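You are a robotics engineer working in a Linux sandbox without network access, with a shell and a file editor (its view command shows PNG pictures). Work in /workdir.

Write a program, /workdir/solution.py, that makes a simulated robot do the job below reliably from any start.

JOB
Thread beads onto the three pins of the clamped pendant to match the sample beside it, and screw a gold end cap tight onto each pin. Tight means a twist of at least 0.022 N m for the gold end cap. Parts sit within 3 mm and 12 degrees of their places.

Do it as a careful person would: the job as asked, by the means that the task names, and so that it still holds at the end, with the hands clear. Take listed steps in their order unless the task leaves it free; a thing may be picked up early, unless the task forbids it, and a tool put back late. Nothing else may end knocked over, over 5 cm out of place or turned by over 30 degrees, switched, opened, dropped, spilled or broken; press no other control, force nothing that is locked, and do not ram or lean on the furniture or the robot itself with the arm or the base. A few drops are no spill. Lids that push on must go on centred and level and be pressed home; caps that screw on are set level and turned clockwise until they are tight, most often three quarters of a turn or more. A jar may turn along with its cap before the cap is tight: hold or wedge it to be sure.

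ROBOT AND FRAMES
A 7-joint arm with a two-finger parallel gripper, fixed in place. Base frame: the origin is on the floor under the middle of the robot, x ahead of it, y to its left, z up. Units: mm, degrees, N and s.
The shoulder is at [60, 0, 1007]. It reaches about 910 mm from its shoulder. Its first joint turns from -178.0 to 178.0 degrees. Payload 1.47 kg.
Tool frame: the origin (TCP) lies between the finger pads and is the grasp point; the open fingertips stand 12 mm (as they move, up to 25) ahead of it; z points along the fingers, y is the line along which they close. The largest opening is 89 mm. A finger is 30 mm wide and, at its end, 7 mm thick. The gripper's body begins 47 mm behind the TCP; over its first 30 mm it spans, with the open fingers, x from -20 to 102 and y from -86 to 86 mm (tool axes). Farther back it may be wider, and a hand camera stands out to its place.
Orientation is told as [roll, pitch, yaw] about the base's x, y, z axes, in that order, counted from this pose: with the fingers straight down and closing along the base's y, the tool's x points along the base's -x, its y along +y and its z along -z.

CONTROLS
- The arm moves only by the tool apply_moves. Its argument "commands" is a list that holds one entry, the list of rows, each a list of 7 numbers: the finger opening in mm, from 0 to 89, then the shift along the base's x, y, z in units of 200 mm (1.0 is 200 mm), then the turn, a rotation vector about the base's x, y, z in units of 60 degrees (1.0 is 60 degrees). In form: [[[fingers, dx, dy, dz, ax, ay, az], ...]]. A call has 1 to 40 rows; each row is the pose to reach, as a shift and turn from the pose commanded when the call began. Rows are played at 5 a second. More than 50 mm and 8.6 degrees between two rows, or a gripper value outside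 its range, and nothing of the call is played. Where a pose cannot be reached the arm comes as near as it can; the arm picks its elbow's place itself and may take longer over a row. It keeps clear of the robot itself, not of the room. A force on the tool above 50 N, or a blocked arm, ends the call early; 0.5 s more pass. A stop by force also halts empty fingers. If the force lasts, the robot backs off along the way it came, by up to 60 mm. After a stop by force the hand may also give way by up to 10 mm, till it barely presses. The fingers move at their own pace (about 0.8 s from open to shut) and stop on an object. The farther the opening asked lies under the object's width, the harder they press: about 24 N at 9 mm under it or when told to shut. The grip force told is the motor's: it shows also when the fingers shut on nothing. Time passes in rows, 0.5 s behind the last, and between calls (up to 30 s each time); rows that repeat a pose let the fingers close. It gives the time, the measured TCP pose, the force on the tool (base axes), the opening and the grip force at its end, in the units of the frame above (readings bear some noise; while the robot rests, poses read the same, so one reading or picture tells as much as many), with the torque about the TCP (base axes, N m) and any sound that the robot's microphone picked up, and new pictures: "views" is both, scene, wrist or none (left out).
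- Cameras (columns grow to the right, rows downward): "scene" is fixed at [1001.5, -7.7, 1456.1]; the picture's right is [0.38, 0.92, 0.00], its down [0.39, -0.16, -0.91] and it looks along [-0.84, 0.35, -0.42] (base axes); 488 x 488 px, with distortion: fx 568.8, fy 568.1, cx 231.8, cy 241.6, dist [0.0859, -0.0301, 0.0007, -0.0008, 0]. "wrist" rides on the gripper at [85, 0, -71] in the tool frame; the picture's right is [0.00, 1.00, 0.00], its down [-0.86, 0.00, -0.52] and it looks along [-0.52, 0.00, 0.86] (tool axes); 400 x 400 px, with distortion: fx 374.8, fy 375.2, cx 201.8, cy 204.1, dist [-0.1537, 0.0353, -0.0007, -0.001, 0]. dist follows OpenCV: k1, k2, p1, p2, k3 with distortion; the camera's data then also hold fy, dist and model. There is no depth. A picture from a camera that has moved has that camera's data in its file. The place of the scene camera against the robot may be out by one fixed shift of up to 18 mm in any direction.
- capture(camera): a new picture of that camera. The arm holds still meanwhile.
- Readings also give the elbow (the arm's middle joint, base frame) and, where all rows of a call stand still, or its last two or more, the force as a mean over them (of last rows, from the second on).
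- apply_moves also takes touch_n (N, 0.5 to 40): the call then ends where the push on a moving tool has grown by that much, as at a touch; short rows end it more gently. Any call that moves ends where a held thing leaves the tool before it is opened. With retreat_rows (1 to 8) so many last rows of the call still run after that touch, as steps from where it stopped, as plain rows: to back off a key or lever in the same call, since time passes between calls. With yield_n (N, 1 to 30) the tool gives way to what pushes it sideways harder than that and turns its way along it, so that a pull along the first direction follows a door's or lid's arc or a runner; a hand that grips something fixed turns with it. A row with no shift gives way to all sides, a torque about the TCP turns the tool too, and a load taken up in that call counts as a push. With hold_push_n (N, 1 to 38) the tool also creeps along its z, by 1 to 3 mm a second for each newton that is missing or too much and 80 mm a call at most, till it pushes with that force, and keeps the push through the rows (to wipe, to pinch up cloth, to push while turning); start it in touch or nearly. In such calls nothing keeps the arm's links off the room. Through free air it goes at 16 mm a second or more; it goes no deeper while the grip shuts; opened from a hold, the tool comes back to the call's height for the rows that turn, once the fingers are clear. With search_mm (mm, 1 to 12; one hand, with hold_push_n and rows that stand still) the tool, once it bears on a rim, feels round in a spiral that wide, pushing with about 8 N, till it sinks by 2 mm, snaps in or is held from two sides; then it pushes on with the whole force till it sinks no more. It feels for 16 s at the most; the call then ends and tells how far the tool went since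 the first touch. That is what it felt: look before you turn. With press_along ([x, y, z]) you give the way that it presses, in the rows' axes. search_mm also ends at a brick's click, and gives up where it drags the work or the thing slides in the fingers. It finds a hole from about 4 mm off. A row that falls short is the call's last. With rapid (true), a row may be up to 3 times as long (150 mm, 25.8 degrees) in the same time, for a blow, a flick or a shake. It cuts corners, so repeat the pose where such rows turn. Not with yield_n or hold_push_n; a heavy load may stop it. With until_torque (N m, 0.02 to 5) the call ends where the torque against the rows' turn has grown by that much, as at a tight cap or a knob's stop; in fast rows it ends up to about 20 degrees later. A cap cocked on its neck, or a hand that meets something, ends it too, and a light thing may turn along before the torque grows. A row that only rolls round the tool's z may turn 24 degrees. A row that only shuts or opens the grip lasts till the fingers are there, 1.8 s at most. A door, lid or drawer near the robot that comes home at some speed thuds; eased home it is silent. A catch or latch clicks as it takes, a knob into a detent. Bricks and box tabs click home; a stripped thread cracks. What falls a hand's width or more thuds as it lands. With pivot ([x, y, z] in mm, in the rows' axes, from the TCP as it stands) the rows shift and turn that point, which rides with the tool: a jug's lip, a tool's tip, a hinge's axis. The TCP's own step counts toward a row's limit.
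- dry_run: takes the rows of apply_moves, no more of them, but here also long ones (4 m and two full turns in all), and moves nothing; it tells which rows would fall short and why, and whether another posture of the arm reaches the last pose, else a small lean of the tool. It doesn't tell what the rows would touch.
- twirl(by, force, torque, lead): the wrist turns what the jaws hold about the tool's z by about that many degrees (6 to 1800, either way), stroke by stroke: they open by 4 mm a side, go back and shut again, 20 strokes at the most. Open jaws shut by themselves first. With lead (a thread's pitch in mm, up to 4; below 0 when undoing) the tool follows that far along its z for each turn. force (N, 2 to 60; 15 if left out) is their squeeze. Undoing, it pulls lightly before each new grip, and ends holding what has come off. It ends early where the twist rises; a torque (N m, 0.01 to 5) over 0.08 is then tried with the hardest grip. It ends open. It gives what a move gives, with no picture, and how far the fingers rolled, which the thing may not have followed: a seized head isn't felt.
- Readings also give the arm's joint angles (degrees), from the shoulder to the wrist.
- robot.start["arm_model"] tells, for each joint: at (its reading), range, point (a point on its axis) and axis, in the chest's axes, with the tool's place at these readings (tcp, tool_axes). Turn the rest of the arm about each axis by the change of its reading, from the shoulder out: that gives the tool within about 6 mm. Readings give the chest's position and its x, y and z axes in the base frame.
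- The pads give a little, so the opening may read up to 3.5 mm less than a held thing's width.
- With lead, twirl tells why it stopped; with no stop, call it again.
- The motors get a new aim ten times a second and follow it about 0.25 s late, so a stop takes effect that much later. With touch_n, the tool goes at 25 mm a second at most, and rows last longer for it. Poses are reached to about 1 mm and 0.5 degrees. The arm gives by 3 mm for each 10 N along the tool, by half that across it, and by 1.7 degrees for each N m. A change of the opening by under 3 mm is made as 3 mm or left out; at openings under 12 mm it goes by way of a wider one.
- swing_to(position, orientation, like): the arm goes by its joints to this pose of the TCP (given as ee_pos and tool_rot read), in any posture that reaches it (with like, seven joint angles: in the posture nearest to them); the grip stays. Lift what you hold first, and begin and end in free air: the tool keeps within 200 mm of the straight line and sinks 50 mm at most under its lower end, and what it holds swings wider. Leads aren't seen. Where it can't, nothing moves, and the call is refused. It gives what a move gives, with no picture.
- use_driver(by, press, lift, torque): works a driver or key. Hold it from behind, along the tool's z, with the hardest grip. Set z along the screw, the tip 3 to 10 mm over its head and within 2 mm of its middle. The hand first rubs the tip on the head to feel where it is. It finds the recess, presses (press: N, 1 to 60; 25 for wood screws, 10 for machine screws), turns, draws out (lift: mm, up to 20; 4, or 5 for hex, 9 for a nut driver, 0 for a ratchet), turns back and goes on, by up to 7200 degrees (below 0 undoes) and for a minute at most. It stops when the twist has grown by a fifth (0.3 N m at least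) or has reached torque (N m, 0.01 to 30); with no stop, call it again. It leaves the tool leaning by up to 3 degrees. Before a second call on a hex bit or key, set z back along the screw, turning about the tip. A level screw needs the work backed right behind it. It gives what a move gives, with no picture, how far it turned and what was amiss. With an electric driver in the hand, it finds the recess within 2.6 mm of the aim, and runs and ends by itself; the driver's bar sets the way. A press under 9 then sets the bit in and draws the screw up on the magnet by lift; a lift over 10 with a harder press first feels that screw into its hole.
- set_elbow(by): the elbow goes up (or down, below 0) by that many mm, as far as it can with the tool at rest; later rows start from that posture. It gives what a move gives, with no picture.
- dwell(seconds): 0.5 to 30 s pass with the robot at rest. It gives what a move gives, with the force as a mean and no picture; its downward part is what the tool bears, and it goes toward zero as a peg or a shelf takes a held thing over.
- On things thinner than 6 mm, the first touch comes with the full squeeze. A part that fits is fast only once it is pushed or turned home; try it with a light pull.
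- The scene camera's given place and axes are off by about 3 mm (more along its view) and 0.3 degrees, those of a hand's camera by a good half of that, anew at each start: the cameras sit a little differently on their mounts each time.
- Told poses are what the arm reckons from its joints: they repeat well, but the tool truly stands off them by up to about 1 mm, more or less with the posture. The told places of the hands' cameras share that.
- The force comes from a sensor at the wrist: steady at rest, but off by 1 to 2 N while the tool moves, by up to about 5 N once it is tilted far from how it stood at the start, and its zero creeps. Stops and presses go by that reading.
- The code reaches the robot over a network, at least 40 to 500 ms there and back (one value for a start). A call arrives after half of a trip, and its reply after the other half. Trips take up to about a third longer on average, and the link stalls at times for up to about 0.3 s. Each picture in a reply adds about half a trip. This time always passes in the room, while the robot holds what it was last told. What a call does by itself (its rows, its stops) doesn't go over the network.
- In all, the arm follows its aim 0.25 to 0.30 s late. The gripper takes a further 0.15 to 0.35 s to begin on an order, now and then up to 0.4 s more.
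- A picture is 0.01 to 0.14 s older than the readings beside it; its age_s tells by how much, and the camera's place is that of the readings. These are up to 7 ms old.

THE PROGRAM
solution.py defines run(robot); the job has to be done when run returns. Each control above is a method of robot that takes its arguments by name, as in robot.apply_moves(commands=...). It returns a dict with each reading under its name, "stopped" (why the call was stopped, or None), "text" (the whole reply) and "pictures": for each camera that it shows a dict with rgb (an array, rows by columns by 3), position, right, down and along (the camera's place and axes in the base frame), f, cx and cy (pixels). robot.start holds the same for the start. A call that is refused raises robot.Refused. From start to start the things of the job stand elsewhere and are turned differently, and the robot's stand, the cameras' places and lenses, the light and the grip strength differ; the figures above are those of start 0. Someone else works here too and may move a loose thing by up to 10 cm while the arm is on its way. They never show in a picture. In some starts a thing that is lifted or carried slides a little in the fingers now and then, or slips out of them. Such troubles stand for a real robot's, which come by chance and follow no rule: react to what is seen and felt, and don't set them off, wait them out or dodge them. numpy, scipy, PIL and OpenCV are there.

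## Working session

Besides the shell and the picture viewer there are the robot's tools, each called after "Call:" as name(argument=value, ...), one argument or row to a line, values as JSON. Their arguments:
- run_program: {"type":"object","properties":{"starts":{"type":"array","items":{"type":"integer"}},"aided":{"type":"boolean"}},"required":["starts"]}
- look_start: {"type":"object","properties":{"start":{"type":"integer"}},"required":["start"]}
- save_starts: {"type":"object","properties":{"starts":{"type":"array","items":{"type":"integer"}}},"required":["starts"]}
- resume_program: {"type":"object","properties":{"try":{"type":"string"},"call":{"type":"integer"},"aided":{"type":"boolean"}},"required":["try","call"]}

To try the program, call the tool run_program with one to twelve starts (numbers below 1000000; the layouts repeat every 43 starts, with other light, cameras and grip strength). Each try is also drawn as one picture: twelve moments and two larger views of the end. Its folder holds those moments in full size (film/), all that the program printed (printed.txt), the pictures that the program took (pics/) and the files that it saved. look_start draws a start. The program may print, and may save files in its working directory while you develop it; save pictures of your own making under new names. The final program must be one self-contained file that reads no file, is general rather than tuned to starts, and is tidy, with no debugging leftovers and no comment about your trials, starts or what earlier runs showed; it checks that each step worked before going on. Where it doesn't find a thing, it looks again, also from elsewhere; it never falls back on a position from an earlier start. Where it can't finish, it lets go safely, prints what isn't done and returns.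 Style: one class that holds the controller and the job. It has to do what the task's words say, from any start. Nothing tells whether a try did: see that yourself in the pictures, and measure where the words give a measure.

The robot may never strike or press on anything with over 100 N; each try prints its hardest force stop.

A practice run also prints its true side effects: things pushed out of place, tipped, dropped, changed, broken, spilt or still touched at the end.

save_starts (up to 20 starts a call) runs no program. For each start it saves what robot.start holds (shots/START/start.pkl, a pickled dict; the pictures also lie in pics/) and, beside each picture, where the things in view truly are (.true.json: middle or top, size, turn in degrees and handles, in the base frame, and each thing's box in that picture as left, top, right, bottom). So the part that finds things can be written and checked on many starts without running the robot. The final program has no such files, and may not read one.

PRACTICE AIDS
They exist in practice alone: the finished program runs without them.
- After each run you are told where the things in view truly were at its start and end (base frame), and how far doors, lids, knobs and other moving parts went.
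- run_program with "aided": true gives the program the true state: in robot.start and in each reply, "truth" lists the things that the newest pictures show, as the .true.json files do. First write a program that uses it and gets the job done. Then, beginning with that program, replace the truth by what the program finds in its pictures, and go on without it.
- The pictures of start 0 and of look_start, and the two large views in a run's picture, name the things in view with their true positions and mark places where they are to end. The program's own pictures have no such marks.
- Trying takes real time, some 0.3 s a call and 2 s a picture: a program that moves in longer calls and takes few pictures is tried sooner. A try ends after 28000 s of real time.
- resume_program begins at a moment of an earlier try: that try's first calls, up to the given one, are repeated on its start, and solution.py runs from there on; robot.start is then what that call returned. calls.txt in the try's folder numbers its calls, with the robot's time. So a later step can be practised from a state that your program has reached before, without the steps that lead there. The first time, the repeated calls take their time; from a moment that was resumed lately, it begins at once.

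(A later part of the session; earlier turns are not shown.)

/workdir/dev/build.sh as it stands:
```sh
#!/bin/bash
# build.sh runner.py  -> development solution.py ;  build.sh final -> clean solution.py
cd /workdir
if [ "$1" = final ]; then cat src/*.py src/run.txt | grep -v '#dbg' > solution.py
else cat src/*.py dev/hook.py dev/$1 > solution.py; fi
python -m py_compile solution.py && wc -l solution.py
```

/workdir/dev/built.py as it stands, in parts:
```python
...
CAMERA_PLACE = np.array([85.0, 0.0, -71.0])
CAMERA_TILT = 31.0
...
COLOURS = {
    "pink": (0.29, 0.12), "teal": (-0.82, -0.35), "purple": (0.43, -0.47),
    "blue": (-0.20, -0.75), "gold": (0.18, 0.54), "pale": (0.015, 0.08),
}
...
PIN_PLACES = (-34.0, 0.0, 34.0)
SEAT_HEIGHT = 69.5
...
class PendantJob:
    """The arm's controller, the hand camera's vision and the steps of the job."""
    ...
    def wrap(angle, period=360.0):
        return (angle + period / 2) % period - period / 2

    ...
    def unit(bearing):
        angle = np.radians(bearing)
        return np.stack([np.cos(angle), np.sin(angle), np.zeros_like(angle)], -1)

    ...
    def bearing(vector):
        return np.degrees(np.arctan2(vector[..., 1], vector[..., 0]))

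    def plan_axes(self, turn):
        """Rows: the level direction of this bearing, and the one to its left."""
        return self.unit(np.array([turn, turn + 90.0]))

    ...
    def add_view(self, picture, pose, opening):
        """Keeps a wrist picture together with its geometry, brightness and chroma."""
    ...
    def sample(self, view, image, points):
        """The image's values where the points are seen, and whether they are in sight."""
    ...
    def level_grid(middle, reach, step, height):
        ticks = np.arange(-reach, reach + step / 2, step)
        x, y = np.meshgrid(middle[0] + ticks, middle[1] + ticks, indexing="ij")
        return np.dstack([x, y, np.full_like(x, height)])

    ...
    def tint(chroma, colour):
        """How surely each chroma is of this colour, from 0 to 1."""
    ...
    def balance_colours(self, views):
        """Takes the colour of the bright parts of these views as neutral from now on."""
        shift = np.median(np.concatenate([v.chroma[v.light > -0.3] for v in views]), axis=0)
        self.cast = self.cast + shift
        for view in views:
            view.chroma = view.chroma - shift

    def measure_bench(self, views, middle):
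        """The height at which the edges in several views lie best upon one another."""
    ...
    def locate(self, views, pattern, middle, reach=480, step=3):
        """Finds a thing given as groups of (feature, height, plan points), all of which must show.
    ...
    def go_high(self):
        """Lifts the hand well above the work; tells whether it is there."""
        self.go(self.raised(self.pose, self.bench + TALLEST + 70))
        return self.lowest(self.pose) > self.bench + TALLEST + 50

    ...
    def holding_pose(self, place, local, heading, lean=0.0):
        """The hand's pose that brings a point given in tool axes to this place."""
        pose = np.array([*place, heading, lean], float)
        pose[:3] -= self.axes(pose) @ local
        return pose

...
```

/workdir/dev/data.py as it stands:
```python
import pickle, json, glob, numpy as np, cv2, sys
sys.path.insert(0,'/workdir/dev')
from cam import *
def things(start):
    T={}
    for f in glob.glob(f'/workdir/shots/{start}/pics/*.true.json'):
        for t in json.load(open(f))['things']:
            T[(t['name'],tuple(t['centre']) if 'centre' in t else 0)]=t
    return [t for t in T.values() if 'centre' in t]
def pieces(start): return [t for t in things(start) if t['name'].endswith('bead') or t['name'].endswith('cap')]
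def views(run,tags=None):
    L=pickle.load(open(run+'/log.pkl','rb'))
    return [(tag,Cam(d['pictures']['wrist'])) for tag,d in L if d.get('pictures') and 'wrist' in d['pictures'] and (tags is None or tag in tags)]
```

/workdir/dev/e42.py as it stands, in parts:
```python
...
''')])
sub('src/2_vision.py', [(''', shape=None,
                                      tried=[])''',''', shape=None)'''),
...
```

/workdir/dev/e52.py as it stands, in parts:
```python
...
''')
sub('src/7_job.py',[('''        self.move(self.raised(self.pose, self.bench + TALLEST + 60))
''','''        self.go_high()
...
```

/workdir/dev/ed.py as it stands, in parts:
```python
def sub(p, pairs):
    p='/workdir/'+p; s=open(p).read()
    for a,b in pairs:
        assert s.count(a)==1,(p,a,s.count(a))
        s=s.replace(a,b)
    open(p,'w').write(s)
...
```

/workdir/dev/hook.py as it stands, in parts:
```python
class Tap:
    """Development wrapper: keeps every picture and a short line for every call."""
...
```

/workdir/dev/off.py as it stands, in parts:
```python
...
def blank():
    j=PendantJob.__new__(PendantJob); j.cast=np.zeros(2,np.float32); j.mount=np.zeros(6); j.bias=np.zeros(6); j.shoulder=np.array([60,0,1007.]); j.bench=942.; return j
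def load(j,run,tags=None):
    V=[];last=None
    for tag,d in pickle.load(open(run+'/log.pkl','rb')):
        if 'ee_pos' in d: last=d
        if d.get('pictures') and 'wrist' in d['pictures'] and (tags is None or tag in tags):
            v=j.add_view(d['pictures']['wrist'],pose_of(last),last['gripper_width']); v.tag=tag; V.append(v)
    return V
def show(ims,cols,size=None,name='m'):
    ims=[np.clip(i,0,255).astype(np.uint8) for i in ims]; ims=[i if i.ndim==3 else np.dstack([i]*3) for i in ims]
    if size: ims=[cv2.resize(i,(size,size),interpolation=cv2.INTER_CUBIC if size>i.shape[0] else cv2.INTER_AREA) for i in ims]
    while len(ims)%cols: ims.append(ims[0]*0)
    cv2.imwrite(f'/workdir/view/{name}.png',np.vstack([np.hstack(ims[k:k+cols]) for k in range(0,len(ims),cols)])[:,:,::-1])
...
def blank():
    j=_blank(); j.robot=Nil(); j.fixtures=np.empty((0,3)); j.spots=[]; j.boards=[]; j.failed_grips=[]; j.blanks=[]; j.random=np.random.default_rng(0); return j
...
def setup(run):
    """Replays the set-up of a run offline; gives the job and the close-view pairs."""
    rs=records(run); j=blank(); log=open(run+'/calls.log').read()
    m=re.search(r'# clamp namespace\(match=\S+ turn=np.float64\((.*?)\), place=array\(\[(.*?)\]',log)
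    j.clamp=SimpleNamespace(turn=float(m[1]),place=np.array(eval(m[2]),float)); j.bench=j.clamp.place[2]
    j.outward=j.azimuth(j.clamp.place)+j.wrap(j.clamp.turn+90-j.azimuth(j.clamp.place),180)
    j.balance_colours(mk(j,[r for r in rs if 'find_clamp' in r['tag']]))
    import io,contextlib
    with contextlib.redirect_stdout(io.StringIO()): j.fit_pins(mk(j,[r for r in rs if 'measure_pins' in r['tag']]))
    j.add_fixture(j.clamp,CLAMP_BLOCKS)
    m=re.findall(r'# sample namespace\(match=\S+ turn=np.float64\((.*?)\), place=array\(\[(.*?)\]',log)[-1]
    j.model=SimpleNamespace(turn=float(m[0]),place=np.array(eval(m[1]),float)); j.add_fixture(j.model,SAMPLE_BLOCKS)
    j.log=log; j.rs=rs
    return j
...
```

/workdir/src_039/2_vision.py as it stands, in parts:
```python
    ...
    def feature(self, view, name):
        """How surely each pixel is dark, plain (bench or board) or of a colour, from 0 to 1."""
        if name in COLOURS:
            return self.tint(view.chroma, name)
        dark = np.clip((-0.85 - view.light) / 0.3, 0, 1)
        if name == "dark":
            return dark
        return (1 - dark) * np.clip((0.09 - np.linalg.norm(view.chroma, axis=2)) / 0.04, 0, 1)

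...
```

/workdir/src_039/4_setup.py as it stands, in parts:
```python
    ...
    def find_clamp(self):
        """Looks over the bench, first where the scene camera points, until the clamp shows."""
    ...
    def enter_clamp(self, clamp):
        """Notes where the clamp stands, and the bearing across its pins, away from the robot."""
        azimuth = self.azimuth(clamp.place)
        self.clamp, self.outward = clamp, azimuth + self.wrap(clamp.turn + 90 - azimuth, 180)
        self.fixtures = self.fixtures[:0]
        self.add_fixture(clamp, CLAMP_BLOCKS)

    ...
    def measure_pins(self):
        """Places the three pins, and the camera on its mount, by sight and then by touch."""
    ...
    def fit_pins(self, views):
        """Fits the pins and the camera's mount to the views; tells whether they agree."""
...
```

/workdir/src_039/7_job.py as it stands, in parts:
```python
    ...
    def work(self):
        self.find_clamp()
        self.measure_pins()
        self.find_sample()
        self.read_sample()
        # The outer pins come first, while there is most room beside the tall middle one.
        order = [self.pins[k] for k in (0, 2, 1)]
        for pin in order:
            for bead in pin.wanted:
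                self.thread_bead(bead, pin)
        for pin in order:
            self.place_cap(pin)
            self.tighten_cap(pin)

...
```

View /workdir/view/m.png

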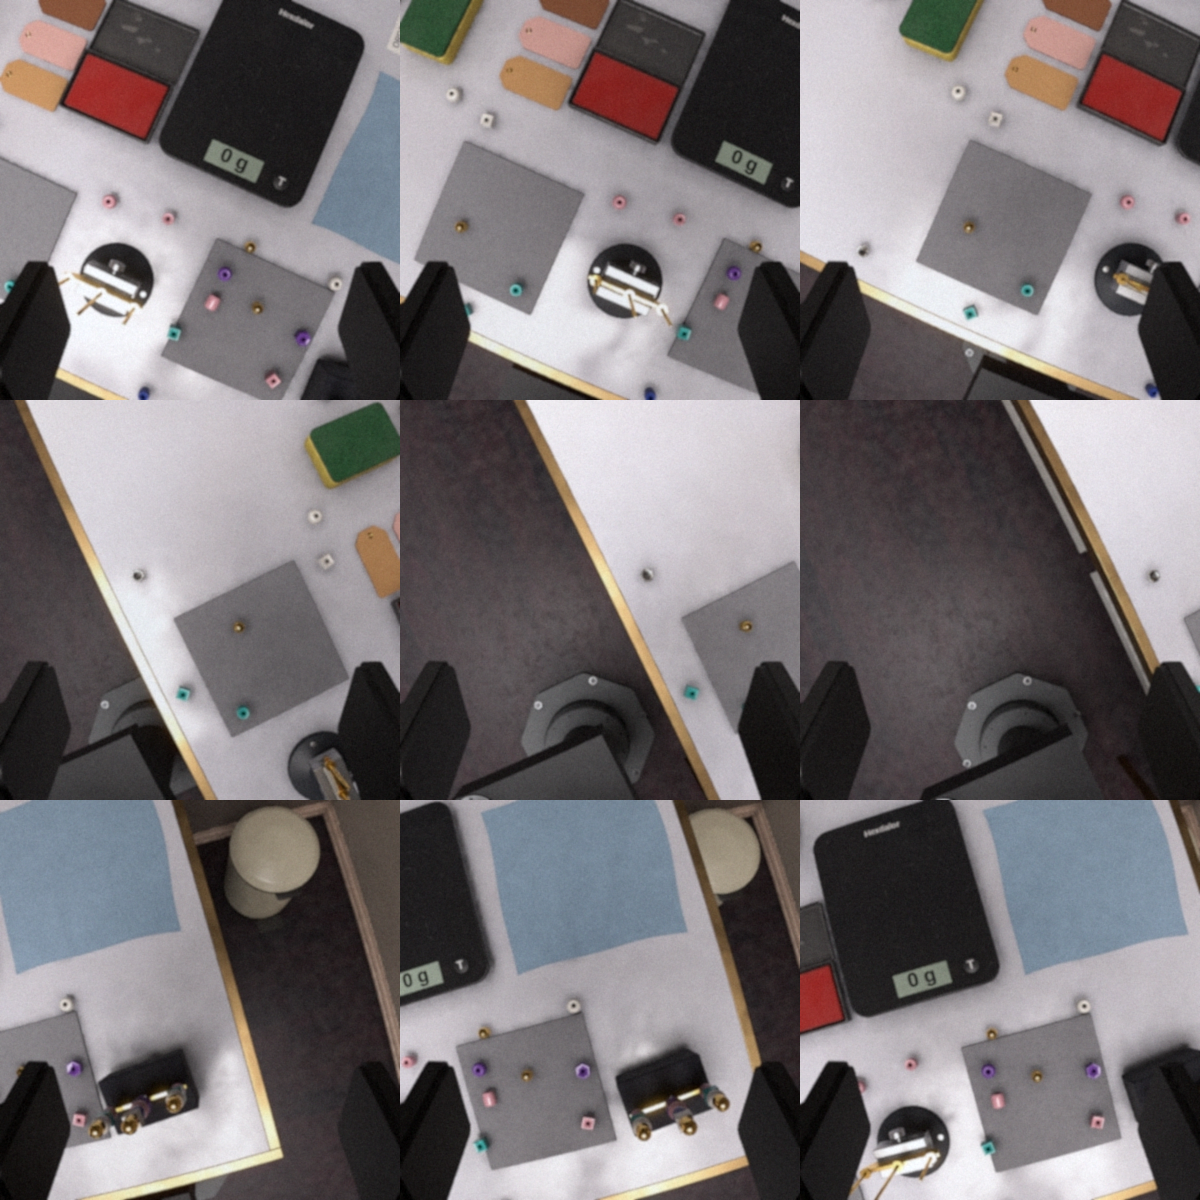

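```bash
cd /workdir/dev; cat > picsv.py <<'EOF'
# views from a run's pics/ folder (final builds keep no views.pkl)
from off import *
from PIL import Image
def pic_views(j, run, which):
    fs = sorted(f for f in glob.glob(run + '/pics/*_wrist.json') if not f.endswith('000_wrist.json'))
    out = []
    for f in fs[which]:
        p = json.load(open(f)); p['rgb'] = np.array(Image.open(f[:-5] + '.png').convert('RGB'))
        right, along = np.array(p['right']), np.array(p['along'])
        heading = j.bearing(right) + 90
        ahead = j.unit(heading)
        lean = np.degrees(np.arctan2(along @ ahead, -along[2])) + CAMERA_TILT
        pose = j.holding_pose(np.array(p['position']), CAMERA_PLACE, heading, lean)
        out.append(j.add_view(p, pose, 87.6))
    return out
EOF
cat > t51.py <<'EOF'
from picsv import *
from multiprocessing import Pool
def one(a):
    run, k = a
    j = blank(); j.bench = 937
    V = pic_views(j, run, slice(3*k, 3*k+3))
    if len(V) < 3: return run, None
    middle = np.mean([v.told_place for v in V], 0)
    j.balance_colours(V); j.bench = j.measure_bench(V, middle)
    circle = j.unit(np.arange(0.0, 360.0, 30.0))[:, :2]
    pattern = [("dark", 6, 35 * circle), ("plain", 3, 50 * circle), ("gold", SEAT_HEIGHT - 2, [(x, 0) for x in (-34, -17, 0, 17, 34)])]
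    c = j.locate(V, pattern, middle)
    return run, (k, j.bench, round(float(c.match), 2), c.place[:2].round(), c.turn)
if __name__ == '__main__':
    jobs = [('/workdir/runs/039_start92644', k) for k in range(3)] + [(r, 0) for r in sorted(glob.glob('/workdir/runs/0[23]*'))]
    with Pool(8) as p:
        for run, r in p.imap(one, jobs): print(run.split('/')[-1], r)
EOF
nproc; time OMP_NUM_THREADS=1 python t51.py | awk '{printf "%s | ", $0; if (NR%2==0) print ""}' | sed 's/np.float64//g; s/array//g' 
```

```text
2
039_start92644 (0, (943.0), 0.52, ([416., 135.]), (92.0)) | 039_start92644 (1, (939.0), 0.48, ([276., 268.]), (80.0)) | 
039_start92644 (2, (941.0), 0.57, ([ 400., -170.]), (88.0)) | 020_start0 (0, (949.0), 0.66, ([270., 319.]), (136.0)) | 
020_start2 (0, (949.0), 0.63, ([239., 354.]), (136.0)) | 020_start40 (0, (951.0), 0.63, ([418.,  80.]), (92.0)) | 
020_start5 (0, (942.0), 0.73, ([232., 420.]), (136.0)) | 021_start14 (0, (942.0), 0.73, ([270., 454.]), (136.0)) | 
021_start2 (0, (946.0), 0.63, ([239., 354.]), (136.0)) | 021_start21 (0, (939.0), 0.68, ([303., 490.]), (140.0)) | 
021_start23 (0, (947.0), 0.61, ([273., 317.]), (140.0)) | 021_start3 (0, (949.0), 0.71, ([344., 386.]), (132.0)) | 
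021_start31 (0, (945.0), 0.74, ([464.,  79.]), (88.0)) | 021_start33 (0, (942.0), 0.69, ([340., 456.]), (136.0)) | 
021_start39 (0, (944.0), 0.75, ([199., 457.]), (136.0)) | 022_start0 None | 
023_start0 None | 024_start11 (0, (948.0), 0.67, ([234., 355.]), (144.0)) | 
024_start17 (0, (947.0), 0.7, ([510., 182.]), (88.0)) | 024_start2 (0, (946.0), 0.63, ([239., 354.]), (136.0)) | 
024_start21 (0, (939.0), 0.68, ([303., 489.]), (140.0)) | 024_start25 (0, (948.0), 0.61, ([311., 278.]), (132.0)) | 
024_start31 (0, (945.0), 0.74, ([461.,  79.]), (88.0)) | 024_start33 (0, (944.0), 0.69, ([340., 456.]), (136.0)) | 
024_start39 (0, (945.0), 0.75, ([199., 458.]), (132.0)) | 025_start1 (0, (947.0), 0.71, ([336., 384.]), (132.0)) | 
025_start4 (0, (947.0), 0.71, ([556., -72.]), (88.0)) | 025_start7 (0, (944.0), 0.72, ([304., 420.]), (132.0)) | 
025_start9 (0, (945.0), 0.7, ([409., 384.]), (132.0)) | 026_start1 (0, (947.0), 0.71, ([337., 384.]), (132.0)) | 
026_start10 (0, (945.0), 0.74, ([235., 353.]), (136.0)) | 026_start12 (0, (940.0), 0.7, ([ 417., -380.]), (44.0)) | 
026_start25 (0, (948.0), 0.62, ([311., 278.]), (132.0)) | 026_start33 (0, (946.0), 0.68, ([340., 455.]), (136.0)) | 
026_start4 (0, (947.0), 0.71, ([556., -72.]), (88.0)) | 026_start6 (0, (941.0), 0.66, ([308., 422.]), (132.0)) | 
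026_start7 (0, (944.0), 0.72, ([304., 420.]), (132.0)) | 026_start8 (0, (942.0), 0.72, ([313., 344.]), (136.0)) | 
026_start9 (0, (947.0), 0.71, ([412., 381.]), (136.0)) | 027_start13 (0, (945.0), 0.69, ([564.,  28.]), (88.0)) | 
027_start15 (0, (940.0), 0.68, ([309., 419.]), (136.0)) | 027_start16 (0, (941.0), 0.71, ([376., 418.]), (136.0)) | 
027_start18 (0, (945.0), 0.71, ([270., 456.]), (136.0)) | 027_start19 (0, (944.0), 0.71, ([270., 386.]), (136.0)) | 
027_start20 (0, (944.0), 0.7, ([462., 180.]), (92.0)) | 027_start22 (0, (945.0), 0.6, ([417., 135.]), (92.0)) | 
027_start24 (0, (941.0), 0.58, ([240., 350.]), (132.0)) | 027_start26 (0, (942.0), 0.7, ([235., 489.]), (140.0)) | 
027_start27 (0, (943.0), 0.76, ([199., 457.]), (136.0)) | 027_start28 (0, (947.0), 0.63, ([ 381., -343.]), (40.0)) | 
027_start29 (0, (945.0), 0.73, ([ 385., -339.]), (44.0)) | 028_start21 (0, (939.0), 0.68, ([303., 489.]), (140.0)) | 
028_start23 (0, (947.0), 0.61, ([274., 315.]), (136.0)) | 028_start30 (0, (948.0), 0.77, ([275., 386.]), (136.0)) | 
028_start32 (0, (942.0), 0.7, ([515., 209.]), (132.0)) | 028_start34 (0, (946.0), 0.58, ([274., 319.]), (136.0)) | 
028_start35 (0, (945.0), 0.68, ([200., 454.]), (136.0)) | 028_start36 (0, (947.0), 0.7, ([203., 382.]), (136.0)) | 
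028_start37 (0, (942.0), 0.67, ([410., 452.]), (140.0)) | 028_start38 (0, (941.0), 0.69, ([463., 179.]), (92.0)) | 
028_start41 (0, (943.0), 0.7, ([465., 129.]), (92.0)) | 028_start42 (0, (954.0), 0.65, ([307., 346.]), (136.0)) | 
028_start9 (0, (947.0), 0.7, ([412., 381.]), (136.0)) | 029_start37 None | 
030_start37 (0, (847.0), 0.36, ([330., 300.]), (136.0)) | 031_start0 (0, (949.0), 0.66, ([267., 318.]), (132.0)) | 
031_start3 (0, (949.0), 0.71, ([344., 386.]), (132.0)) | 031_start37 (0, (943.0), 0.68, ([410., 452.]), (140.0)) | 
031_start5 (0, (942.0), 0.74, ([233., 420.]), (136.0)) | 032_start14 (0, (943.0), 0.73, ([273., 451.]), (136.0)) | 
032_start40 (0, (950.0), 0.63, ([418.,  80.]), (92.0)) | 033_start123 (0, (945.0), 0.66, ([413., 452.]), (136.0)) | 
033_start166 (0, (942.0), 0.68, ([410., 457.]), (136.0)) | 033_start209 (0, (941.0), 0.63, ([411., 452.]), (132.0)) | 
033_start250 (0, (945.0), 0.73, ([200., 452.]), (136.0)) | 033_start301 (0, (945.0), 0.58, ([267., 314.]), (136.0)) | 
033_start347 (0, (946.0), 0.71, ([346., 381.]), (132.0)) | 033_start392 (0, (947.0), 0.73, ([235., 424.]), (136.0)) | 
033_start441 (0, (946.0), 0.7, ([235., 350.]), (136.0)) | 033_start487 (0, (944.0), 0.71, ([271., 454.]), (136.0)) | 
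033_start530 (0, (942.0), 0.72, ([271., 452.]), (136.0)) | 033_start577 (0, (948.0), 0.71, ([269., 456.]), (136.0)) | 
033_start622 (0, (941.0), 0.72, ([461., 179.]), (88.0)) | 034_start234558 (0, (948.0), 0.72, ([200., 386.]), (136.0)) | 
034_start235463 (0, (946.0), 0.69, ([467., 183.]), (92.0)) | 034_start256803 (0, (948.0), 0.73, ([304., 420.]), (136.0)) | 
034_start281106 (0, (943.0), 0.72, ([306., 420.]), (136.0)) | 034_start289394 (0, (946.0), 0.68, ([560., -67.]), (88.0)) | 
034_start295997 (0, (943.0), 0.64, ([ 390., -345.]), (36.0)) | 034_start304459 (0, (948.0), 0.74, ([268., 386.]), (136.0)) | 
034_start3367 (0, (943.0), 0.66, ([566.,  29.]), (92.0)) | 034_start408499 (0, (942.0), 0.75, ([303., 352.]), (136.0)) | 
034_start442803 (0, (946.0), 0.7, ([519., 206.]), (132.0)) | 034_start760653 (0, (945.0), 0.7, ([236., 487.]), (140.0)) | 
034_start8354 (0, (940.0), 0.71, ([ 417., -374.]), (44.0)) | 035_start235463 (0, (947.0), 0.69, ([466., 184.]), (92.0)) | 
036_start235463 (0, (947.0), 0.69, ([467., 183.]), (92.0)) | 036_start38 (0, (941.0), 0.69, ([463., 179.]), (92.0)) | 
037_start14 (0, (943.0), 0.73, ([273., 451.]), (136.0)) | 037_start3 (0, (949.0), 0.71, ([344., 386.]), (132.0)) | 
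037_start38 (0, (942.0), 0.69, ([462., 180.]), (92.0)) | 038_start235463 (0, (948.0), 0.69, ([467., 184.]), (92.0)) | 
039_start206159 (0, (943.0), 0.72, ([512., 182.]), (88.0)) | 039_start234718 (0, (951.0), 0.68, ([237., 350.]), (136.0)) | 
039_start278262 (0, (945.0), 0.7, ([416., 380.]), (136.0)) | 039_start31219 (0, (946.0), 0.72, ([341., 387.]), (136.0)) | 
039_start372586 (0, (941.0), 0.57, ([270., 318.]), (140.0)) | 039_start421871 (0, (942.0), 0.68, ([464., 127.]), (92.0)) | 
039_start425448 (0, (941.0), 0.67, ([307., 421.]), (136.0)) | 039_start468458 (0, (944.0), 0.7, ([378., 415.]), (136.0)) | 
039_start509804 (0, (940.0), 0.71, ([197., 460.]), (132.0)) | 039_start540836 (0, (946.0), 0.57, ([312., 281.]), (140.0)) | 
039_start585475 (0, (950.0), 0.7, ([270., 386.]), (136.0)) | 039_start92644 (0, (943.0), 0.52, ([416., 135.]), (92.0)) | 
real	1m44.127s
user	3m21.728s
sys	0m2.925s
```

```bash
cd /workdir/dev; cat > t52.py <<'EOF'
from picsv import *
from multiprocessing import Pool
_feature = PendantJob.feature
def feature(s, view, name):
    if name == 'glint':
        return np.maximum(s.tint(view.chroma, 'gold'), np.clip((view.rgb.max(2) - 235) / 15, 0, 1))
    if name == 'light':
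        return 1 - _feature(s, view, 'dark')
    return _feature(s, view, name)
PendantJob.feature = feature
def maps(j, views, groups, middle, reach=480, step=3):
    out = {}
    for key, (name, height, points) in groups.items():
        grid = j.level_grid(middle, reach, step, j.bench + height)
        m = [j.sample(v, cv2.GaussianBlur(j.feature(v, name), (0, 0), 1.5), grid) for v in views]
        layer = (sum(a * s for a, s in m) / (sum(s for _, s in m) + 0.3)).astype(np.float32)
        res = []
        for turn in np.arange(0.0, 180.0, 6.0):
            shifts = np.array(points) @ j.plan_axes(turn)[:, :2] / step
            res.append(np.mean([cv2.warpAffine(layer, np.array([[1, 0, -b], [0, 1, -a]]), layer.shape) for a, b in shifts], 0))
        out[key] = np.array(res)
    return grid, out
VAR = {'old': 'dpg', 'glint': 'dpG', 'gG': 'dpgG', 'jaw': 'dpgj', 'Gjaw': 'dpGj', 'ddpGj': 'ddppGj', 'ddppgj': 'ddppgj'}
def one(run):
    j = blank(); j.bench = 937
    V = pic_views(j, run, slice(0, 3))
    middle = np.mean([v.told_place for v in V], 0)
    j.balance_colours(V); j.bench = j.measure_bench(V, middle)
    circle = j.unit(np.arange(0.0, 360.0, 30.0))[:, :2]
    bar = [(x, 0) for x in (-34, -17, 0, 17, 34)]
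    groups = {'d': ("dark", 6, 35 * circle), 'p': ("plain", 3, 50 * circle), 'g': ("gold", SEAT_HEIGHT - 2, bar), 'G': ("glint", SEAT_HEIGHT - 2, bar),
              'j': ('light', 61, [(x, y) for x in (-20, 0, 20) for y in (-10, 10)])}
    grid, M = maps(j, V, groups, middle)
    sc = lambda M, v: (np.prod([M[k] for k in v], 0).max(0)) ** (1 / len(v))
    old = sc(M, 'dpg'); true = grid[np.unravel_index(old.argmax(), old.shape)]
    sets = [(grid, M)]
    if '92644' in run: others = [slice(3, 6), slice(6, 9)]
    else: others = [slice(8, 11), slice(11, 14)]
    for o in others:
        W = pic_views(j, run, o)
        sets.append(maps(j, W, groups, np.mean([v.told_place for v in W], 0)))
    res = {}
    for name, v in VAR.items():
        t = sc(M, v); near = np.linalg.norm((grid - true)[..., :2], axis=2)
        res[name] = (t[near < 12].max(), max(sc(m, v)[np.linalg.norm((g - true)[..., :2], axis=2) > 50].max() for g, m in sets))
    return run, res
if __name__ == '__main__':
    runs = [r for r in sorted(glob.glob('/workdir/runs/02[78]*') + glob.glob('/workdir/runs/03[349]*'))]
    with Pool(2) as p: R = p.map(one, runs)
    pickle.dump(R, open('/tmp/t52.pkl', 'wb'))
    for name in VAR:
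        a = np.array([r[name] for _, r in R])
        print(name, 'true', np.sort(a[:, 0])[[0, 1, 2, 3, len(a)//2]], 'false', np.sort(a[:, 1])[::-1][[0, 1, 2, 3, len(a)//2]], 'this', np.array(dict(R)['/workdir/runs/039_start92644'][name]))
EOF
time OMP_NUM_THREADS=1 python t52.py
```

```text
old true [0.52 0.56 0.57 0.57 0.7 ] false [0.65 0.64 0.64 0.63 0.58] this [0.52 0.57]
glint true [0.56 0.58 0.59 0.63 0.7 ] false [0.65 0.65 0.64 0.64 0.58] this [0.56 0.57]
gG true [0.49 0.56 0.58 0.58 0.72] false [0.63 0.63 0.62 0.62 0.57] this [0.49 0.58]
jaw true [0.59 0.62 0.62 0.63 0.72] false [0.53 0.53 0.52 0.52 0.49] this [0.59 0.49]
Gjaw true [0.62 0.62 0.63 0.67 0.73] false [0.53 0.53 0.53 0.53 0.5 ] this [0.62 0.51]
ddpGj true [0.61 0.63 0.64 0.64 0.7 ] false [0.57 0.56 0.55 0.54 0.52] this [0.63 0.53]
ddppgj true [0.6  0.61 0.62 0.62 0.7 ] false [0.56 0.55 0.55 0.54 0.52] this [0.6  0.53]
real	2m31.398s
user	3m54.802s
sys	0m15.496s
```

```bash
cd /workdir; ls src; grep -n "def find_clamp" -A26 src/*.py | cut -d- -f3- | head -40; grep -n "def measure_pins" -A34 src/*.py | cut -c1-170; grep -h "# sample namespace(match" runs/0[23]*/calls.log | sed 's/.*match=np.float[0-9]*(\([0-9.]*\)).*/\1/' | cut -c1-4 | sort | uniq -c | head -30 | tr '\n' ';'; grep -n "def fit_pins" -A34 src/*.py | grep dbg
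```

```text
0_head.py
1_geom.py
2_vision.py
3_motion.py
4_setup.py
5_fit.py
6_pick.py
7_job.py
run.txt
src/4_setup.py:9:    def find_clamp(self):
        """Looks over the bench, first where the scene camera points, until the clamp shows."""
        scene = self.robot.start["pictures"]["scene"]
        place, along = np.array(scene["position"]), np.array(scene["along"])
        first = self.azimuth(place + along * (self.bench + TALLEST - place[2]) / along[2])
        circle = self.unit(np.arange(0.0, 360.0, 30.0))[:, :2]
        pattern = [("dark", 6, 35 * circle), ("plain", 3, 50 * circle),
                   ("gold", SEAT_HEIGHT - 2, [(x, 0) for x in (-34, -17, 0, 17, 34)])]
        for turn in (0, 40, -40, 80, -80, 120, -120):
            azimuth = np.clip(first + turn, -140, 140)
            self.swing_home(azimuth)
            outward, left = self.plan_axes(azimuth)
            middle = self.shoulder + 460 * outward
            views = self.look_down([middle + y * left for y in (-120, 0, 120)], azimuth, 420)
            self.balance_colours(views)
            self.bench = self.measure_bench(views, middle)
            clamp = self.locate(views, pattern, middle)
            print("clamp", clamp, self.bench, self.cast)  #dbg
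            if clamp.match > 0.55:
                self.enter_clamp(clamp)
                return
            self.bench = self.shoulder[2] - 70
        raise RuntimeError("the clamp was not found")

    def enter_clamp(self, clamp):
        """Notes where the clamp stands, and the bearing across its pins, away from the robot."""
        azimuth = self.azimuth(clamp.place)
src/4_setup.py:61:    def measure_pins(self):
src/4_setup.py-62-        """Places the three pins, and the camera on its mount, by sight and then by touch."""
src/4_setup.py-63-        pattern = [("gold", SEAT_HEIGHT + up, [(x, 0)]) for x in PIN_PLACES for up in (12, 22, 32)]
src/4_setup.py-64-        for distance in (182, 200):
src/4_setup.py-65-            target = self.clamp.place + (SEAT_HEIGHT + 30) * UP
src/4_setup.py-66-            poses = [self.viewing_pose(target, self.outward + turn, 0, distance, right)
src/4_setup.py-67-                     for turn, right in ((-90, -65), (-90, 65), (0, 0), (90, -65), (90, 65))]
src/4_setup.py-68-            views = [self.look(self.raised(pose, self.bench + TALLEST)) for pose in poses]
src/4_setup.py-69-            self.measure_bias(views[:2] + views[3:])
src/4_setup.py-70-            for view in views:
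src/4_setup.py-71-                self.mount_camera(view, self.mount)
src/4_setup.py-72-            row = self.locate(views, pattern, self.clamp.place, reach=65, step=1)
src/4_setup.py-73-            print("row", row)  #dbg
src/4_setup.py-74-            if row.match > 0.15:
src/4_setup.py-75-                self.enter_clamp(row)
src/4_setup.py-76-            if not self.fit_pins(views):
src/4_setup.py-77-                continue
src/4_setup.py-78-            seen = self.pins[1].tip
src/4_setup.py-79-            self.set_fingers(16)
src/4_setup.py-80-            self.travel(self.holding_pose(seen + 7 * UP, [0, 11.5, FINGERTIP], self.outward + 90))
src/4_setup.py-81-            touched = self.lower((14, 1.3))
src/4_setup.py-82-            felt = self.pose[2] - FINGERTIP
src/4_setup.py-83-            self.rise(20)
src/4_setup.py-84-            print("felt", touched, seen, felt)  #dbg
src/4_setup.py-85-            if touched:
src/4_setup.py-86-                self.mount[2] += seen[2] - felt
src/4_setup.py-87-                self.bench = self.clamp.place[2] = felt - MIDDLE_PIN_HEIGHT
src/4_setup.py-88-                if self.fit_pins(views):
src/4_setup.py-89-                    return
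src/4_setup.py-90-        raise RuntimeError("the pins could not be made out")
src/4_setup.py-91-
src/4_setup.py-92-    def fit_pins(self, views):
src/4_setup.py-93-        """Fits the pins and the camera's mount to the views; tells whether they agree."""
src/4_setup.py-94-        feet = (self.clamp.place + SEAT_HEIGHT * UP
src/4_setup.py-95-                + np.outer(PIN_PLACES, self.unit(self.outward + 90)))
      2 0.69;      4 0.70;      6 0.71;      5 0.72;      6 0.73;      3 0.74;      3 0.75;      1 0.76;      3 0.77;     10 0.78;      9 0.79;      2 0.80;      5 0.81;      6 0.82;      3 0.83;      1 0.84;      1 0.85;src/4_setup.py-113-        print("pins", feet.ravel(), mount, error)  #dbg
```

```bash
cd /workdir/dev; cat > e60.py <<'EOF'
from ed import *
sub('src/2_vision.py', [('''        """How surely each pixel is dark, plain (bench or board) or of a colour, from 0 to 1."""
        if name in COLOURS:
            return self.tint(view.chroma, name)
        dark = np.clip((-0.85 - view.light) / 0.3, 0, 1)
        if name == "dark":
            return dark
''', '''        """How surely each pixel is of a colour, gold or glinting, dark, light, or else plain
        like the bench and the boards; from 0 to 1."""
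        if name in COLOURS:
            return self.tint(view.chroma, name)
        if name == "glinting":
            return np.clip((view.rgb.max(2) - 235) / 15, self.tint(view.chroma, "gold"), 1)
        dark = np.clip((-0.85 - view.light) / 0.3, 0, 1)
        if name in ("dark", "light"):
            return dark if name == "dark" else 1 - dark
''')])
sub('src/4_setup.py', [
('''        """Looks over the bench, first where the scene camera points, until the clamp shows."""
''', '''        """Looks over the bench, first where the scene camera points, until a clamp shows whose
        pins are borne out from near by."""
'''),
('''                   ("gold", SEAT_HEIGHT - 2, [(x, 0) for x in (-34, -17, 0, 17, 34)])]
        for turn in (0, 40, -40, 80, -80, 120, -120):
''', '''                   ("light", 61, list(product((-20, 0, 20), (-10, 10)))),
                   ("glinting", SEAT_HEIGHT - 2, [(x, 0) for x in (-34, -17, 0, 17, 34)])]
        for turn in (0, 20, -20, 50, -50, 85, -85, 120, -120, 5):
'''),
('''                self.enter_clamp(clamp)
                return
            self.bench = self.shoulder[2] - 70
        raise RuntimeError("the clamp was not found")
''', '''                self.enter_clamp(clamp)
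                if self.measure_pins():
                    return
                self.go_high()
            self.bench, self.mount, self.pins = self.shoulder[2] - 70, np.zeros(6), []
        raise RuntimeError("the clamp and its pins were not found")
'''),
('''        """Places the three pins, and the camera on its mount, by sight and then by touch."""
''', '''        """Places the three pins, and the camera on its mount, by sight and then by touch; tells
        whether they are there."""
'''),
('''                if self.fit_pins(views):
                    return
        raise RuntimeError("the pins could not be made out")
''', '''                if self.fit_pins(views):
                    return True
        return False
''')])
sub('src/7_job.py', [('''        self.find_clamp()
        self.measure_pins()
''', '''        self.find_clamp()
''')])
EOF
python e60.py
cat > t53.py <<'EOF'
from picsv import *
from multiprocessing import Pool
import io, contextlib
def one(run):
    j = blank(); j.bench = 937; j.pins = []
    V = pic_views(j, run, slice(0, 3))
    middle = np.mean([v.told_place for v in V], 0)
    j.balance_colours(V); j.bench = j.measure_bench(V, middle)
    circle = j.unit(np.arange(0.0, 360.0, 30.0))[:, :2]
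    pattern = [("dark", 6, 35 * circle), ("plain", 3, 50 * circle), ("light", 61, list(product((-20, 0, 20), (-10, 10)))),
               ("glinting", SEAT_HEIGHT - 2, [(x, 0) for x in (-34, -17, 0, 17, 34)])]
    c = j.locate(V, pattern, middle); j.enter_clamp(c); cm, cp, ct = c.match, c.place.copy(), c.turn
    if '92644' in run: return run, [cm] + [np.nan] * 7
    views = pic_views(j, run, slice(3, 8))
    pattern = [("gold", SEAT_HEIGHT + up, [(x, 0)]) for x in PIN_PLACES for up in (12, 22, 32)]
    row = j.locate(views, pattern, j.clamp.place, reach=65, step=1); rm = row.match
    if rm > 0.15: j.enter_clamp(row)
    buf = io.StringIO()
    with contextlib.redirect_stdout(buf): ok = j.fit_pins(views)
    err = float(buf.getvalue().split()[-1])
    if not ok: return run, [cm, rm, err] + [np.nan] * 5
    feet = np.array([p.tip[:2] for p in j.pins]); sp = np.abs(np.linalg.norm(np.diff(feet, axis=0), axis=1) - 34).max()
    j.bench = j.clamp.place[2] = 940.
    stand = [(x, y) for x in (-36, 0, 36) for y in (-22, 22)]
    around = [(x, y) for x in (-60, 0, 60) for y in (-45, 45)] + [(-60, 0), (60, 0)]
    pattern = [("gold", height, [(x, 0)]) for x, height in zip(PIN_PLACES, (121, 142, 121))]
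    pattern += [("dark", 42, stand), ("plain", 3, around)]
    s = j.locate(pic_views(j, run, slice(8, 14)), pattern, j.clamp.place)
    return run, [cm, rm, err, sp, s.match, np.linalg.norm((cp - j.clamp.place)[:2]), abs(j.wrap(ct - j.clamp.turn, 180)), np.linalg.norm(s.place - j.clamp.place)]
if __name__ == '__main__':
    runs = [r for r in sorted(glob.glob('/workdir/runs/02[78]*') + glob.glob('/workdir/runs/03[349]*'))]
    with Pool(2) as p: R = p.map(one, runs)
    a = np.array([r for _, r in R], float)
    for k, name in enumerate('clamp row err spacing sample dplace dturn sdist'.split()):
        v = np.sort(a[:, k][~np.isnan(a[:, k])]); print(name, len(v), v[:4], np.median(v).round(2), v[-4:])
EOF
time OMP_NUM_THREADS=1 python t53.py
```

```text
multiprocessing.pool.RemoteTraceback: 
"""
Traceback (most recent call last):
  File "/workdir/dev/t53.py", line 20, in one
    err = float(buf.getvalue().split()[-1])
ValueError: could not convert string to float: ']'
"""

The above exception was the direct cause of the following exception:

Traceback (most recent call last):
  File "/workdir/dev/t53.py", line 32, in <module>
    with Pool(2) as p: R = p.map(one, runs)
                           ~~~~~^^^^^^^^^^^
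ValueError: could not convert string to float: ']'

real	0m12.976s
user	0m22.927s
sys	0m0.622s
```

```bash
cd /workdir/dev; sed -i "s/err = float(buf.getvalue().split()\[-1\])/err = float([l for l in buf.getvalue().split('\\\\n') if l.startswith('pins')][0].split()[-1])/" t53.py; grep -n "err = " t53.py; time OMP_NUM_THREADS=1 python t53.py 2>&1 | tail -20
```

```text
20:    err = float([l for l in buf.getvalue().split('\n') if l.startswith('pins')][0].split()[-1])
clamp 60 [0.62 0.63 0.63 0.67] 0.73 [0.76 0.78 0.78 0.79]
row 59 [0.51 0.52 0.57 0.57] 0.7 [0.83 0.84 0.85 0.87]
err 59 [0.01 0.02 0.02 0.02] 0.05 [0.08 0.09 0.12 0.14]
spacing 59 [0.02 0.02 0.02 0.04] 0.11 [0.2  0.2  0.2  0.37]
sample 59 [0.69 0.69 0.7  0.71] 0.79 [0.84 0.84 0.84 0.85]
dplace 59 [0.53 0.67 1.16 1.39] 3.04 [5.84 6.17 6.83 7.69]
dturn 59 [0.85 0.85 0.86 0.86] 1.04 [4.89 4.92 5.05 5.1 ]
sdist 59 [294.38 306.24 306.24 307.77] 325.22 [346.81 352.01 355.79 357.24]
real	2m7.235s
user	3m24.527s
sys	0m7.001s
```

```bash
cd /workdir; cat > dev/r7.py <<'EOF'


class Misled(PendantJob):
    """Development only: takes the sample for the clamp at first, to practise the further search."""
    misled = False
    def locate(s, views, pattern, middle, reach=480, step=3):
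        found = super().locate(views, pattern, middle, reach, step)
        if not s.misled:
            s.misled = True
            print('TRUE CANDIDATE', found)
            found.place = np.array([400., -170., s.bench])
        return found


def run(robot):
    import builtins
    j = Misled(Tap(robot))
    j.robot.job = j; j.robot.most = 1300; j.robot.longest = 3200
    try: j.run()
    except KeyboardInterrupt: builtins.print('WATCHDOG')
    finally: builtins.print([l.strip() for l in open('calls.log') if l.startswith(('# Done', '# Not', '# Pin'))], j.reply['clock'])
EOF
dev/build.sh r7.py
```

```text
1664 solution.py
```

Call:
run_program(
  starts=[92644],
)

```text
start 92644: the program ran to its end; ended at 1053 s after 466 calls; force stops 0; side effects: none; picture: runs/040_start92644/film.png
truly, at the start (base frame, mm): pink barrel bead middle [435.0, 23.0, 951.0], turned -94.0 degrees; teal cube bead middle [306.0, 281.0, 946.0], turned -89.0 degrees; white round bead middle [508.0, -95.0, 947.0], turned -125.0 degrees; silver ribbed bead middle [319.0, 419.0, 944.0], turned 80.0 degrees; purple hexagonal bead middle [438.0, -86.0, 951.0], turned -40.0 degrees; pink round bead middle [489.0, 171.0, 947.0], turned -162.0 degrees; blue barrel bead middle [304.0, 49.0, 947.0], turned -48.0 degrees; white cube bead middle [512.0, 342.0, 946.0], turned -37.0 degrees; pink barrel bead middle [499.0, 104.0, 947.0], turned 170.0 degrees; teal cube bead middle [387.0, 48.0, 951.0], turned -128.0 degrees; white round bead middle [524.0, 392.0, 947.0], turned -7.0 degrees; gold end cap middle [393.0, 320.0, 952.0], turned 176.0 degrees; gold end cap middle [507.0, 10.0, 947.0], turned -28.0 degrees; gold end cap middle [449.0, -25.0, 952.0],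 turned -48.0 degrees; sample pendant stand middle [394.0, -163.0, 1014.0], turned -86.0 degrees; pink cube bead middle [382.0, -75.0, 951.0], turned -71.0 degrees
truly, at the end (base frame, mm): pink barrel bead middle [413.0, 96.0, 1017.0], turned -43.0 degrees; teal cube bead middle [412.0, 164.0, 1031.0], turned -136.0 degrees; white round bead middle [413.0, 96.0, 1045.0], turned -112.0 degrees; silver ribbed bead middle [413.0, 131.0, 1014.0], turned 79.0 degrees; purple hexagonal bead middle [413.0, 130.0, 1025.0], turned -104.0 degrees; pink round bead middle [413.0, 130.0, 1038.0], turned -114.0 degrees; blue barrel bead middle [413.0, 130.0, 1052.0], turned 42.0 degrees; white cube bead middle [412.0, 130.0, 1066.0], turned -45.0 degrees; pink barrel bead middle [412.0, 165.0, 1017.0], turned 140.0 degrees; teal cube bead middle [412.0, 97.0, 1031.0], turned -135.0 degrees; white round bead middle [412.0, 165.0, 1045.0], turned -10.0 degrees; gold end cap middle [412.0, 130.0, 1081.0], turned 177.0 degrees; gold end cap middle [412.0, 96.0, 1059.0], turned -14.0 degrees; gold end cap middle [412.0, 164.0, 1059.0], turned -16.0 degrees; teal barrel bead middle [357.0, 235.0, 952.0], turned -70.0 degrees; purple round bead middle [469.0, 24.0, 952.0], turned -70.0 degrees
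truly, parts that move: bench scale tare button slides from 0 (shut) to 2 (open) mm: -0 at the start, -0 to -0 on the way, -0 at the end
['# Done: all beads are threaded and the three end caps are tight.'] 1053.3
```

Call:
save_starts(
  starts=[1097,1140,1183,1226,1269,1312,1355,1398,1441,1484,1527,1570,1613,1656,1699,1742,1785,1828,1871,1914],
)

```text
shots/1097: start.pkl, pics/000_scene.true.json, pics/000_wrist.true.json
shots/1140: start.pkl, pics/000_scene.true.json, pics/000_wrist.true.json
shots/1183: start.pkl, pics/000_scene.true.json, pics/000_wrist.true.json
shots/1226: start.pkl, pics/000_scene.true.json, pics/000_wrist.true.json
shots/1269: start.pkl, pics/000_scene.true.json, pics/000_wrist.true.json
shots/1312: start.pkl, pics/000_scene.true.json, pics/000_wrist.true.json
shots/1355: start.pkl, pics/000_scene.true.json, pics/000_wrist.true.json
shots/1398: start.pkl, pics/000_scene.true.json, pics/000_wrist.true.json
shots/1441: start.pkl, pics/000_scene.true.json, pics/000_wrist.true.json
shots/1484: start.pkl, pics/000_scene.true.json, pics/000_wrist.true.json
shots/1527: start.pkl, pics/000_scene.true.json, pics/000_wrist.true.json
shots/1570: start.pkl, pics/000_scene.true.json, pics/000_wrist.true.json
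shots/1613: start.pkl, pics/000_scene.true.json, pics/000_wrist.true.json
shots/1656: start.pkl, pics/000_scene.true.json, pics/000_wrist.true.json
shots/1699: start.pkl, pics/000_scene.true.json, pics/000_wrist.true.json
shots/1742: start.pkl, pics/000_scene.true.json, pics/000_wrist.true.json
shots/1785: start.pkl, pics/000_scene.true.json, pics/000_wrist.true.json
shots/1828: start.pkl, pics/000_scene.true.json, pics/000_wrist.true.json
shots/1871: start.pkl, pics/000_scene.true.json, pics/000_wrist.true.json
shots/1914: start.pkl, pics/000_scene.true.json, pics/000_wrist.true.json
```

```bash
cd /workdir; grep -h "# TRUE\|# clamp\|# row\|# pins\|# felt\|# sample" runs/040_start92644/calls.log | cut -c1-200; python dev/A.py 040 | grep -v detour | cut -c1-200; cd dev; cat > t54.py <<'EOF'
from picsv import *
import os
rows=[]
for d in sorted(glob.glob('/workdir/shots/*')+glob.glob('/workdir/runs/03[349]*')+glob.glob('/workdir/runs/02[78]*')):
    n=int(re.search(r'(\d+)$',d)[1])
    if not os.path.exists(d+'/pics/000_wrist.png'): continue
    im=np.array(Image.open(d+'/pics/000_wrist.png').convert('RGB')).astype(float)
    rows.append((n%43,n,d.split('/')[2],im))
L=[r for r in rows if r[0]==22]
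ims=[]
for _,n,k,im in L:
    g=im.mean(2); hp=g-cv2.medianBlur(g.astype(np.float32),3)
    lg=np.log(im+4); br=g>np.percentile(g,70)
    print(n,k,'p85',np.percentile(g,85).round(),'cast',np.median((lg[...,0]-lg[...,1])[br]).round(3),np.median(((lg[...,0]+lg[...,1])/2-lg[...,2])[br]).round(3),'noise',np.mean(np.abs(hp)).round(2),'sharp',(np.percentile(ndimage.gaussian_gradient_magnitude(g,0.7),99.7)/np.percentile(ndimage.gaussian_gradient_magnitude(g,2.5),99.7)).round(2))
    im=im.astype(np.uint8).copy(); cv2.putText(im,str(n),(5,30),0,1,(255,255,0),2); ims.append(im)
show(ims,6,200)
EOF
python t54.py
```

```text
# TRUE CANDIDATE namespace(match=np.float32(0.6362397), turn=np.float64(88.0), place=array([411.08, 127.43, 944.  ]))
# clamp namespace(match=np.float32(0.6362397), turn=np.float64(88.0), place=array([ 400., -170.,  944.])) 944.0 [ 0.03 -0.01]
# row namespace(match=np.float32(0.32844162), turn=np.float64(16.0), place=array([ 381., -197.,  944.]))
# pins [ 362.52 -214.54 1013.5   384.63 -201.35 1013.5   413.33 -176.23 1013.5 ] [ -5.04 -19.46  -0.     0.07  -0.04  -9.73] 0.23878953937229142
# row namespace(match=np.float32(0.302811), turn=np.float64(0.0), place=array([ 412., -261.,  944.]))
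# pins [ 382.9  -262.79 1013.5   415.32 -265.34 1013.5   464.12 -259.74 1013.5 ] [ 3.73  2.87 -0.   -0.05  0.04 -1.92] 0.14055074644006993
# clamp namespace(match=np.float32(0.607531), turn=np.float64(84.0), place=array([414.65, 130.8 , 941.  ])) 941.0 [ 0.03 -0.01]
# row namespace(match=np.float32(0.75776887), turn=np.float64(92.0), place=array([411.65, 129.8 , 941.  ]))
# pins [ 411.77   96.28 1010.5   411.81  130.23 1010.5   411.77  164.34 1010.5 ] [-0.54 -1.05 -0.    0.03 -0.02 -0.1 ] 0.01614251874578798
# felt True [ 411.81  130.23 1079.25] 1080.0
# pins [ 411.79   96.31 1009.5   411.81  130.23 1009.5   411.77  164.32 1009.5 ] [-0.55 -1.04 -0.75  0.03 -0.02 -0.1 ] 0.0324652077454175
# sample namespace(match=np.float32(0.8250989), turn=np.float64(96.0), place=array([ 396.81, -163.77,  940.  ]))
040_start92644 {'setdown': 6, 'inspect': 26, 'blank': 0} lead 0.1 turned ['882', '887', '896']
     # down to -23.6 -2.5 14.1 5
22 runs p85 230.0 cast 0.014 -0.02 noise 0.59 sharp 2.34
92644 runs p85 200.0 cast 0.032 -0.013 noise 1.08 sharp 2.03
1097 shots p85 192.0 cast 0.084 0.118 noise 1.4 sharp 2.66
1140 shots p85 210.0 cast 0.042 0.01 noise 0.98 sharp 2.71
1183 shots p85 180.0 cast -0.074 -0.076 noise 1.27 sharp 2.72
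1226 shots p85 212.0 cast 0.066 0.074 noise 0.9 sharp 2.71
1269 shots p85 197.0 cast 0.068 0.069 noise 1.27 sharp 2.71
1312 shots p85 181.0 cast 0.037 0.054 noise 1.41 sharp 3.12
1355 shots p85 170.0 cast 0.036 0.023 noise 1.09 sharp 2.68
1398 shots p85 177.0 cast 0.031 0.007 noise 1.01 sharp 2.93
1441 shots p85 199.0 cast 0.0 -0.053 noise 0.7 sharp 2.5
1484 shots p85 183.0 cast 0.012 0.003 noise 1.09 sharp 2.92
1527 shots p85 182.0 cast 0.073 0.007 noise 1.3 sharp 3.13
1570 shots p85 224.0 cast 0.014 0.015 noise 0.72 sharp 2.46
1613 shots p85 205.0 cast 0.065 0.048 noise 0.78 sharp 2.56
1656 shots p85 233.0 cast 0.032 0.032 noise 0.45 sharp 1.95
1699 shots p85 202.0 cast -0.009 -0.062 noise 0.57 sharp 2.36
1742 shots p85 209.0 cast 0.038 0.027 noise 0.77 sharp 2.75
1785 shots p85 174.0 cast -0.024 -0.064 noise 1.24 sharp 2.62
1828 shots p85 216.0 cast 0.04 -0.002 noise 0.77 sharp 2.38
1871 shots p85 221.0 cast 0.045 0.002 noise 1.28 sharp 2.53
1914 shots p85 249.0 cast -0.017 -0.029 noise 0.83 sharp 2.56
22 shots p85 230.0 cast 0.014 -0.02 noise 0.59 sharp 2.34
```

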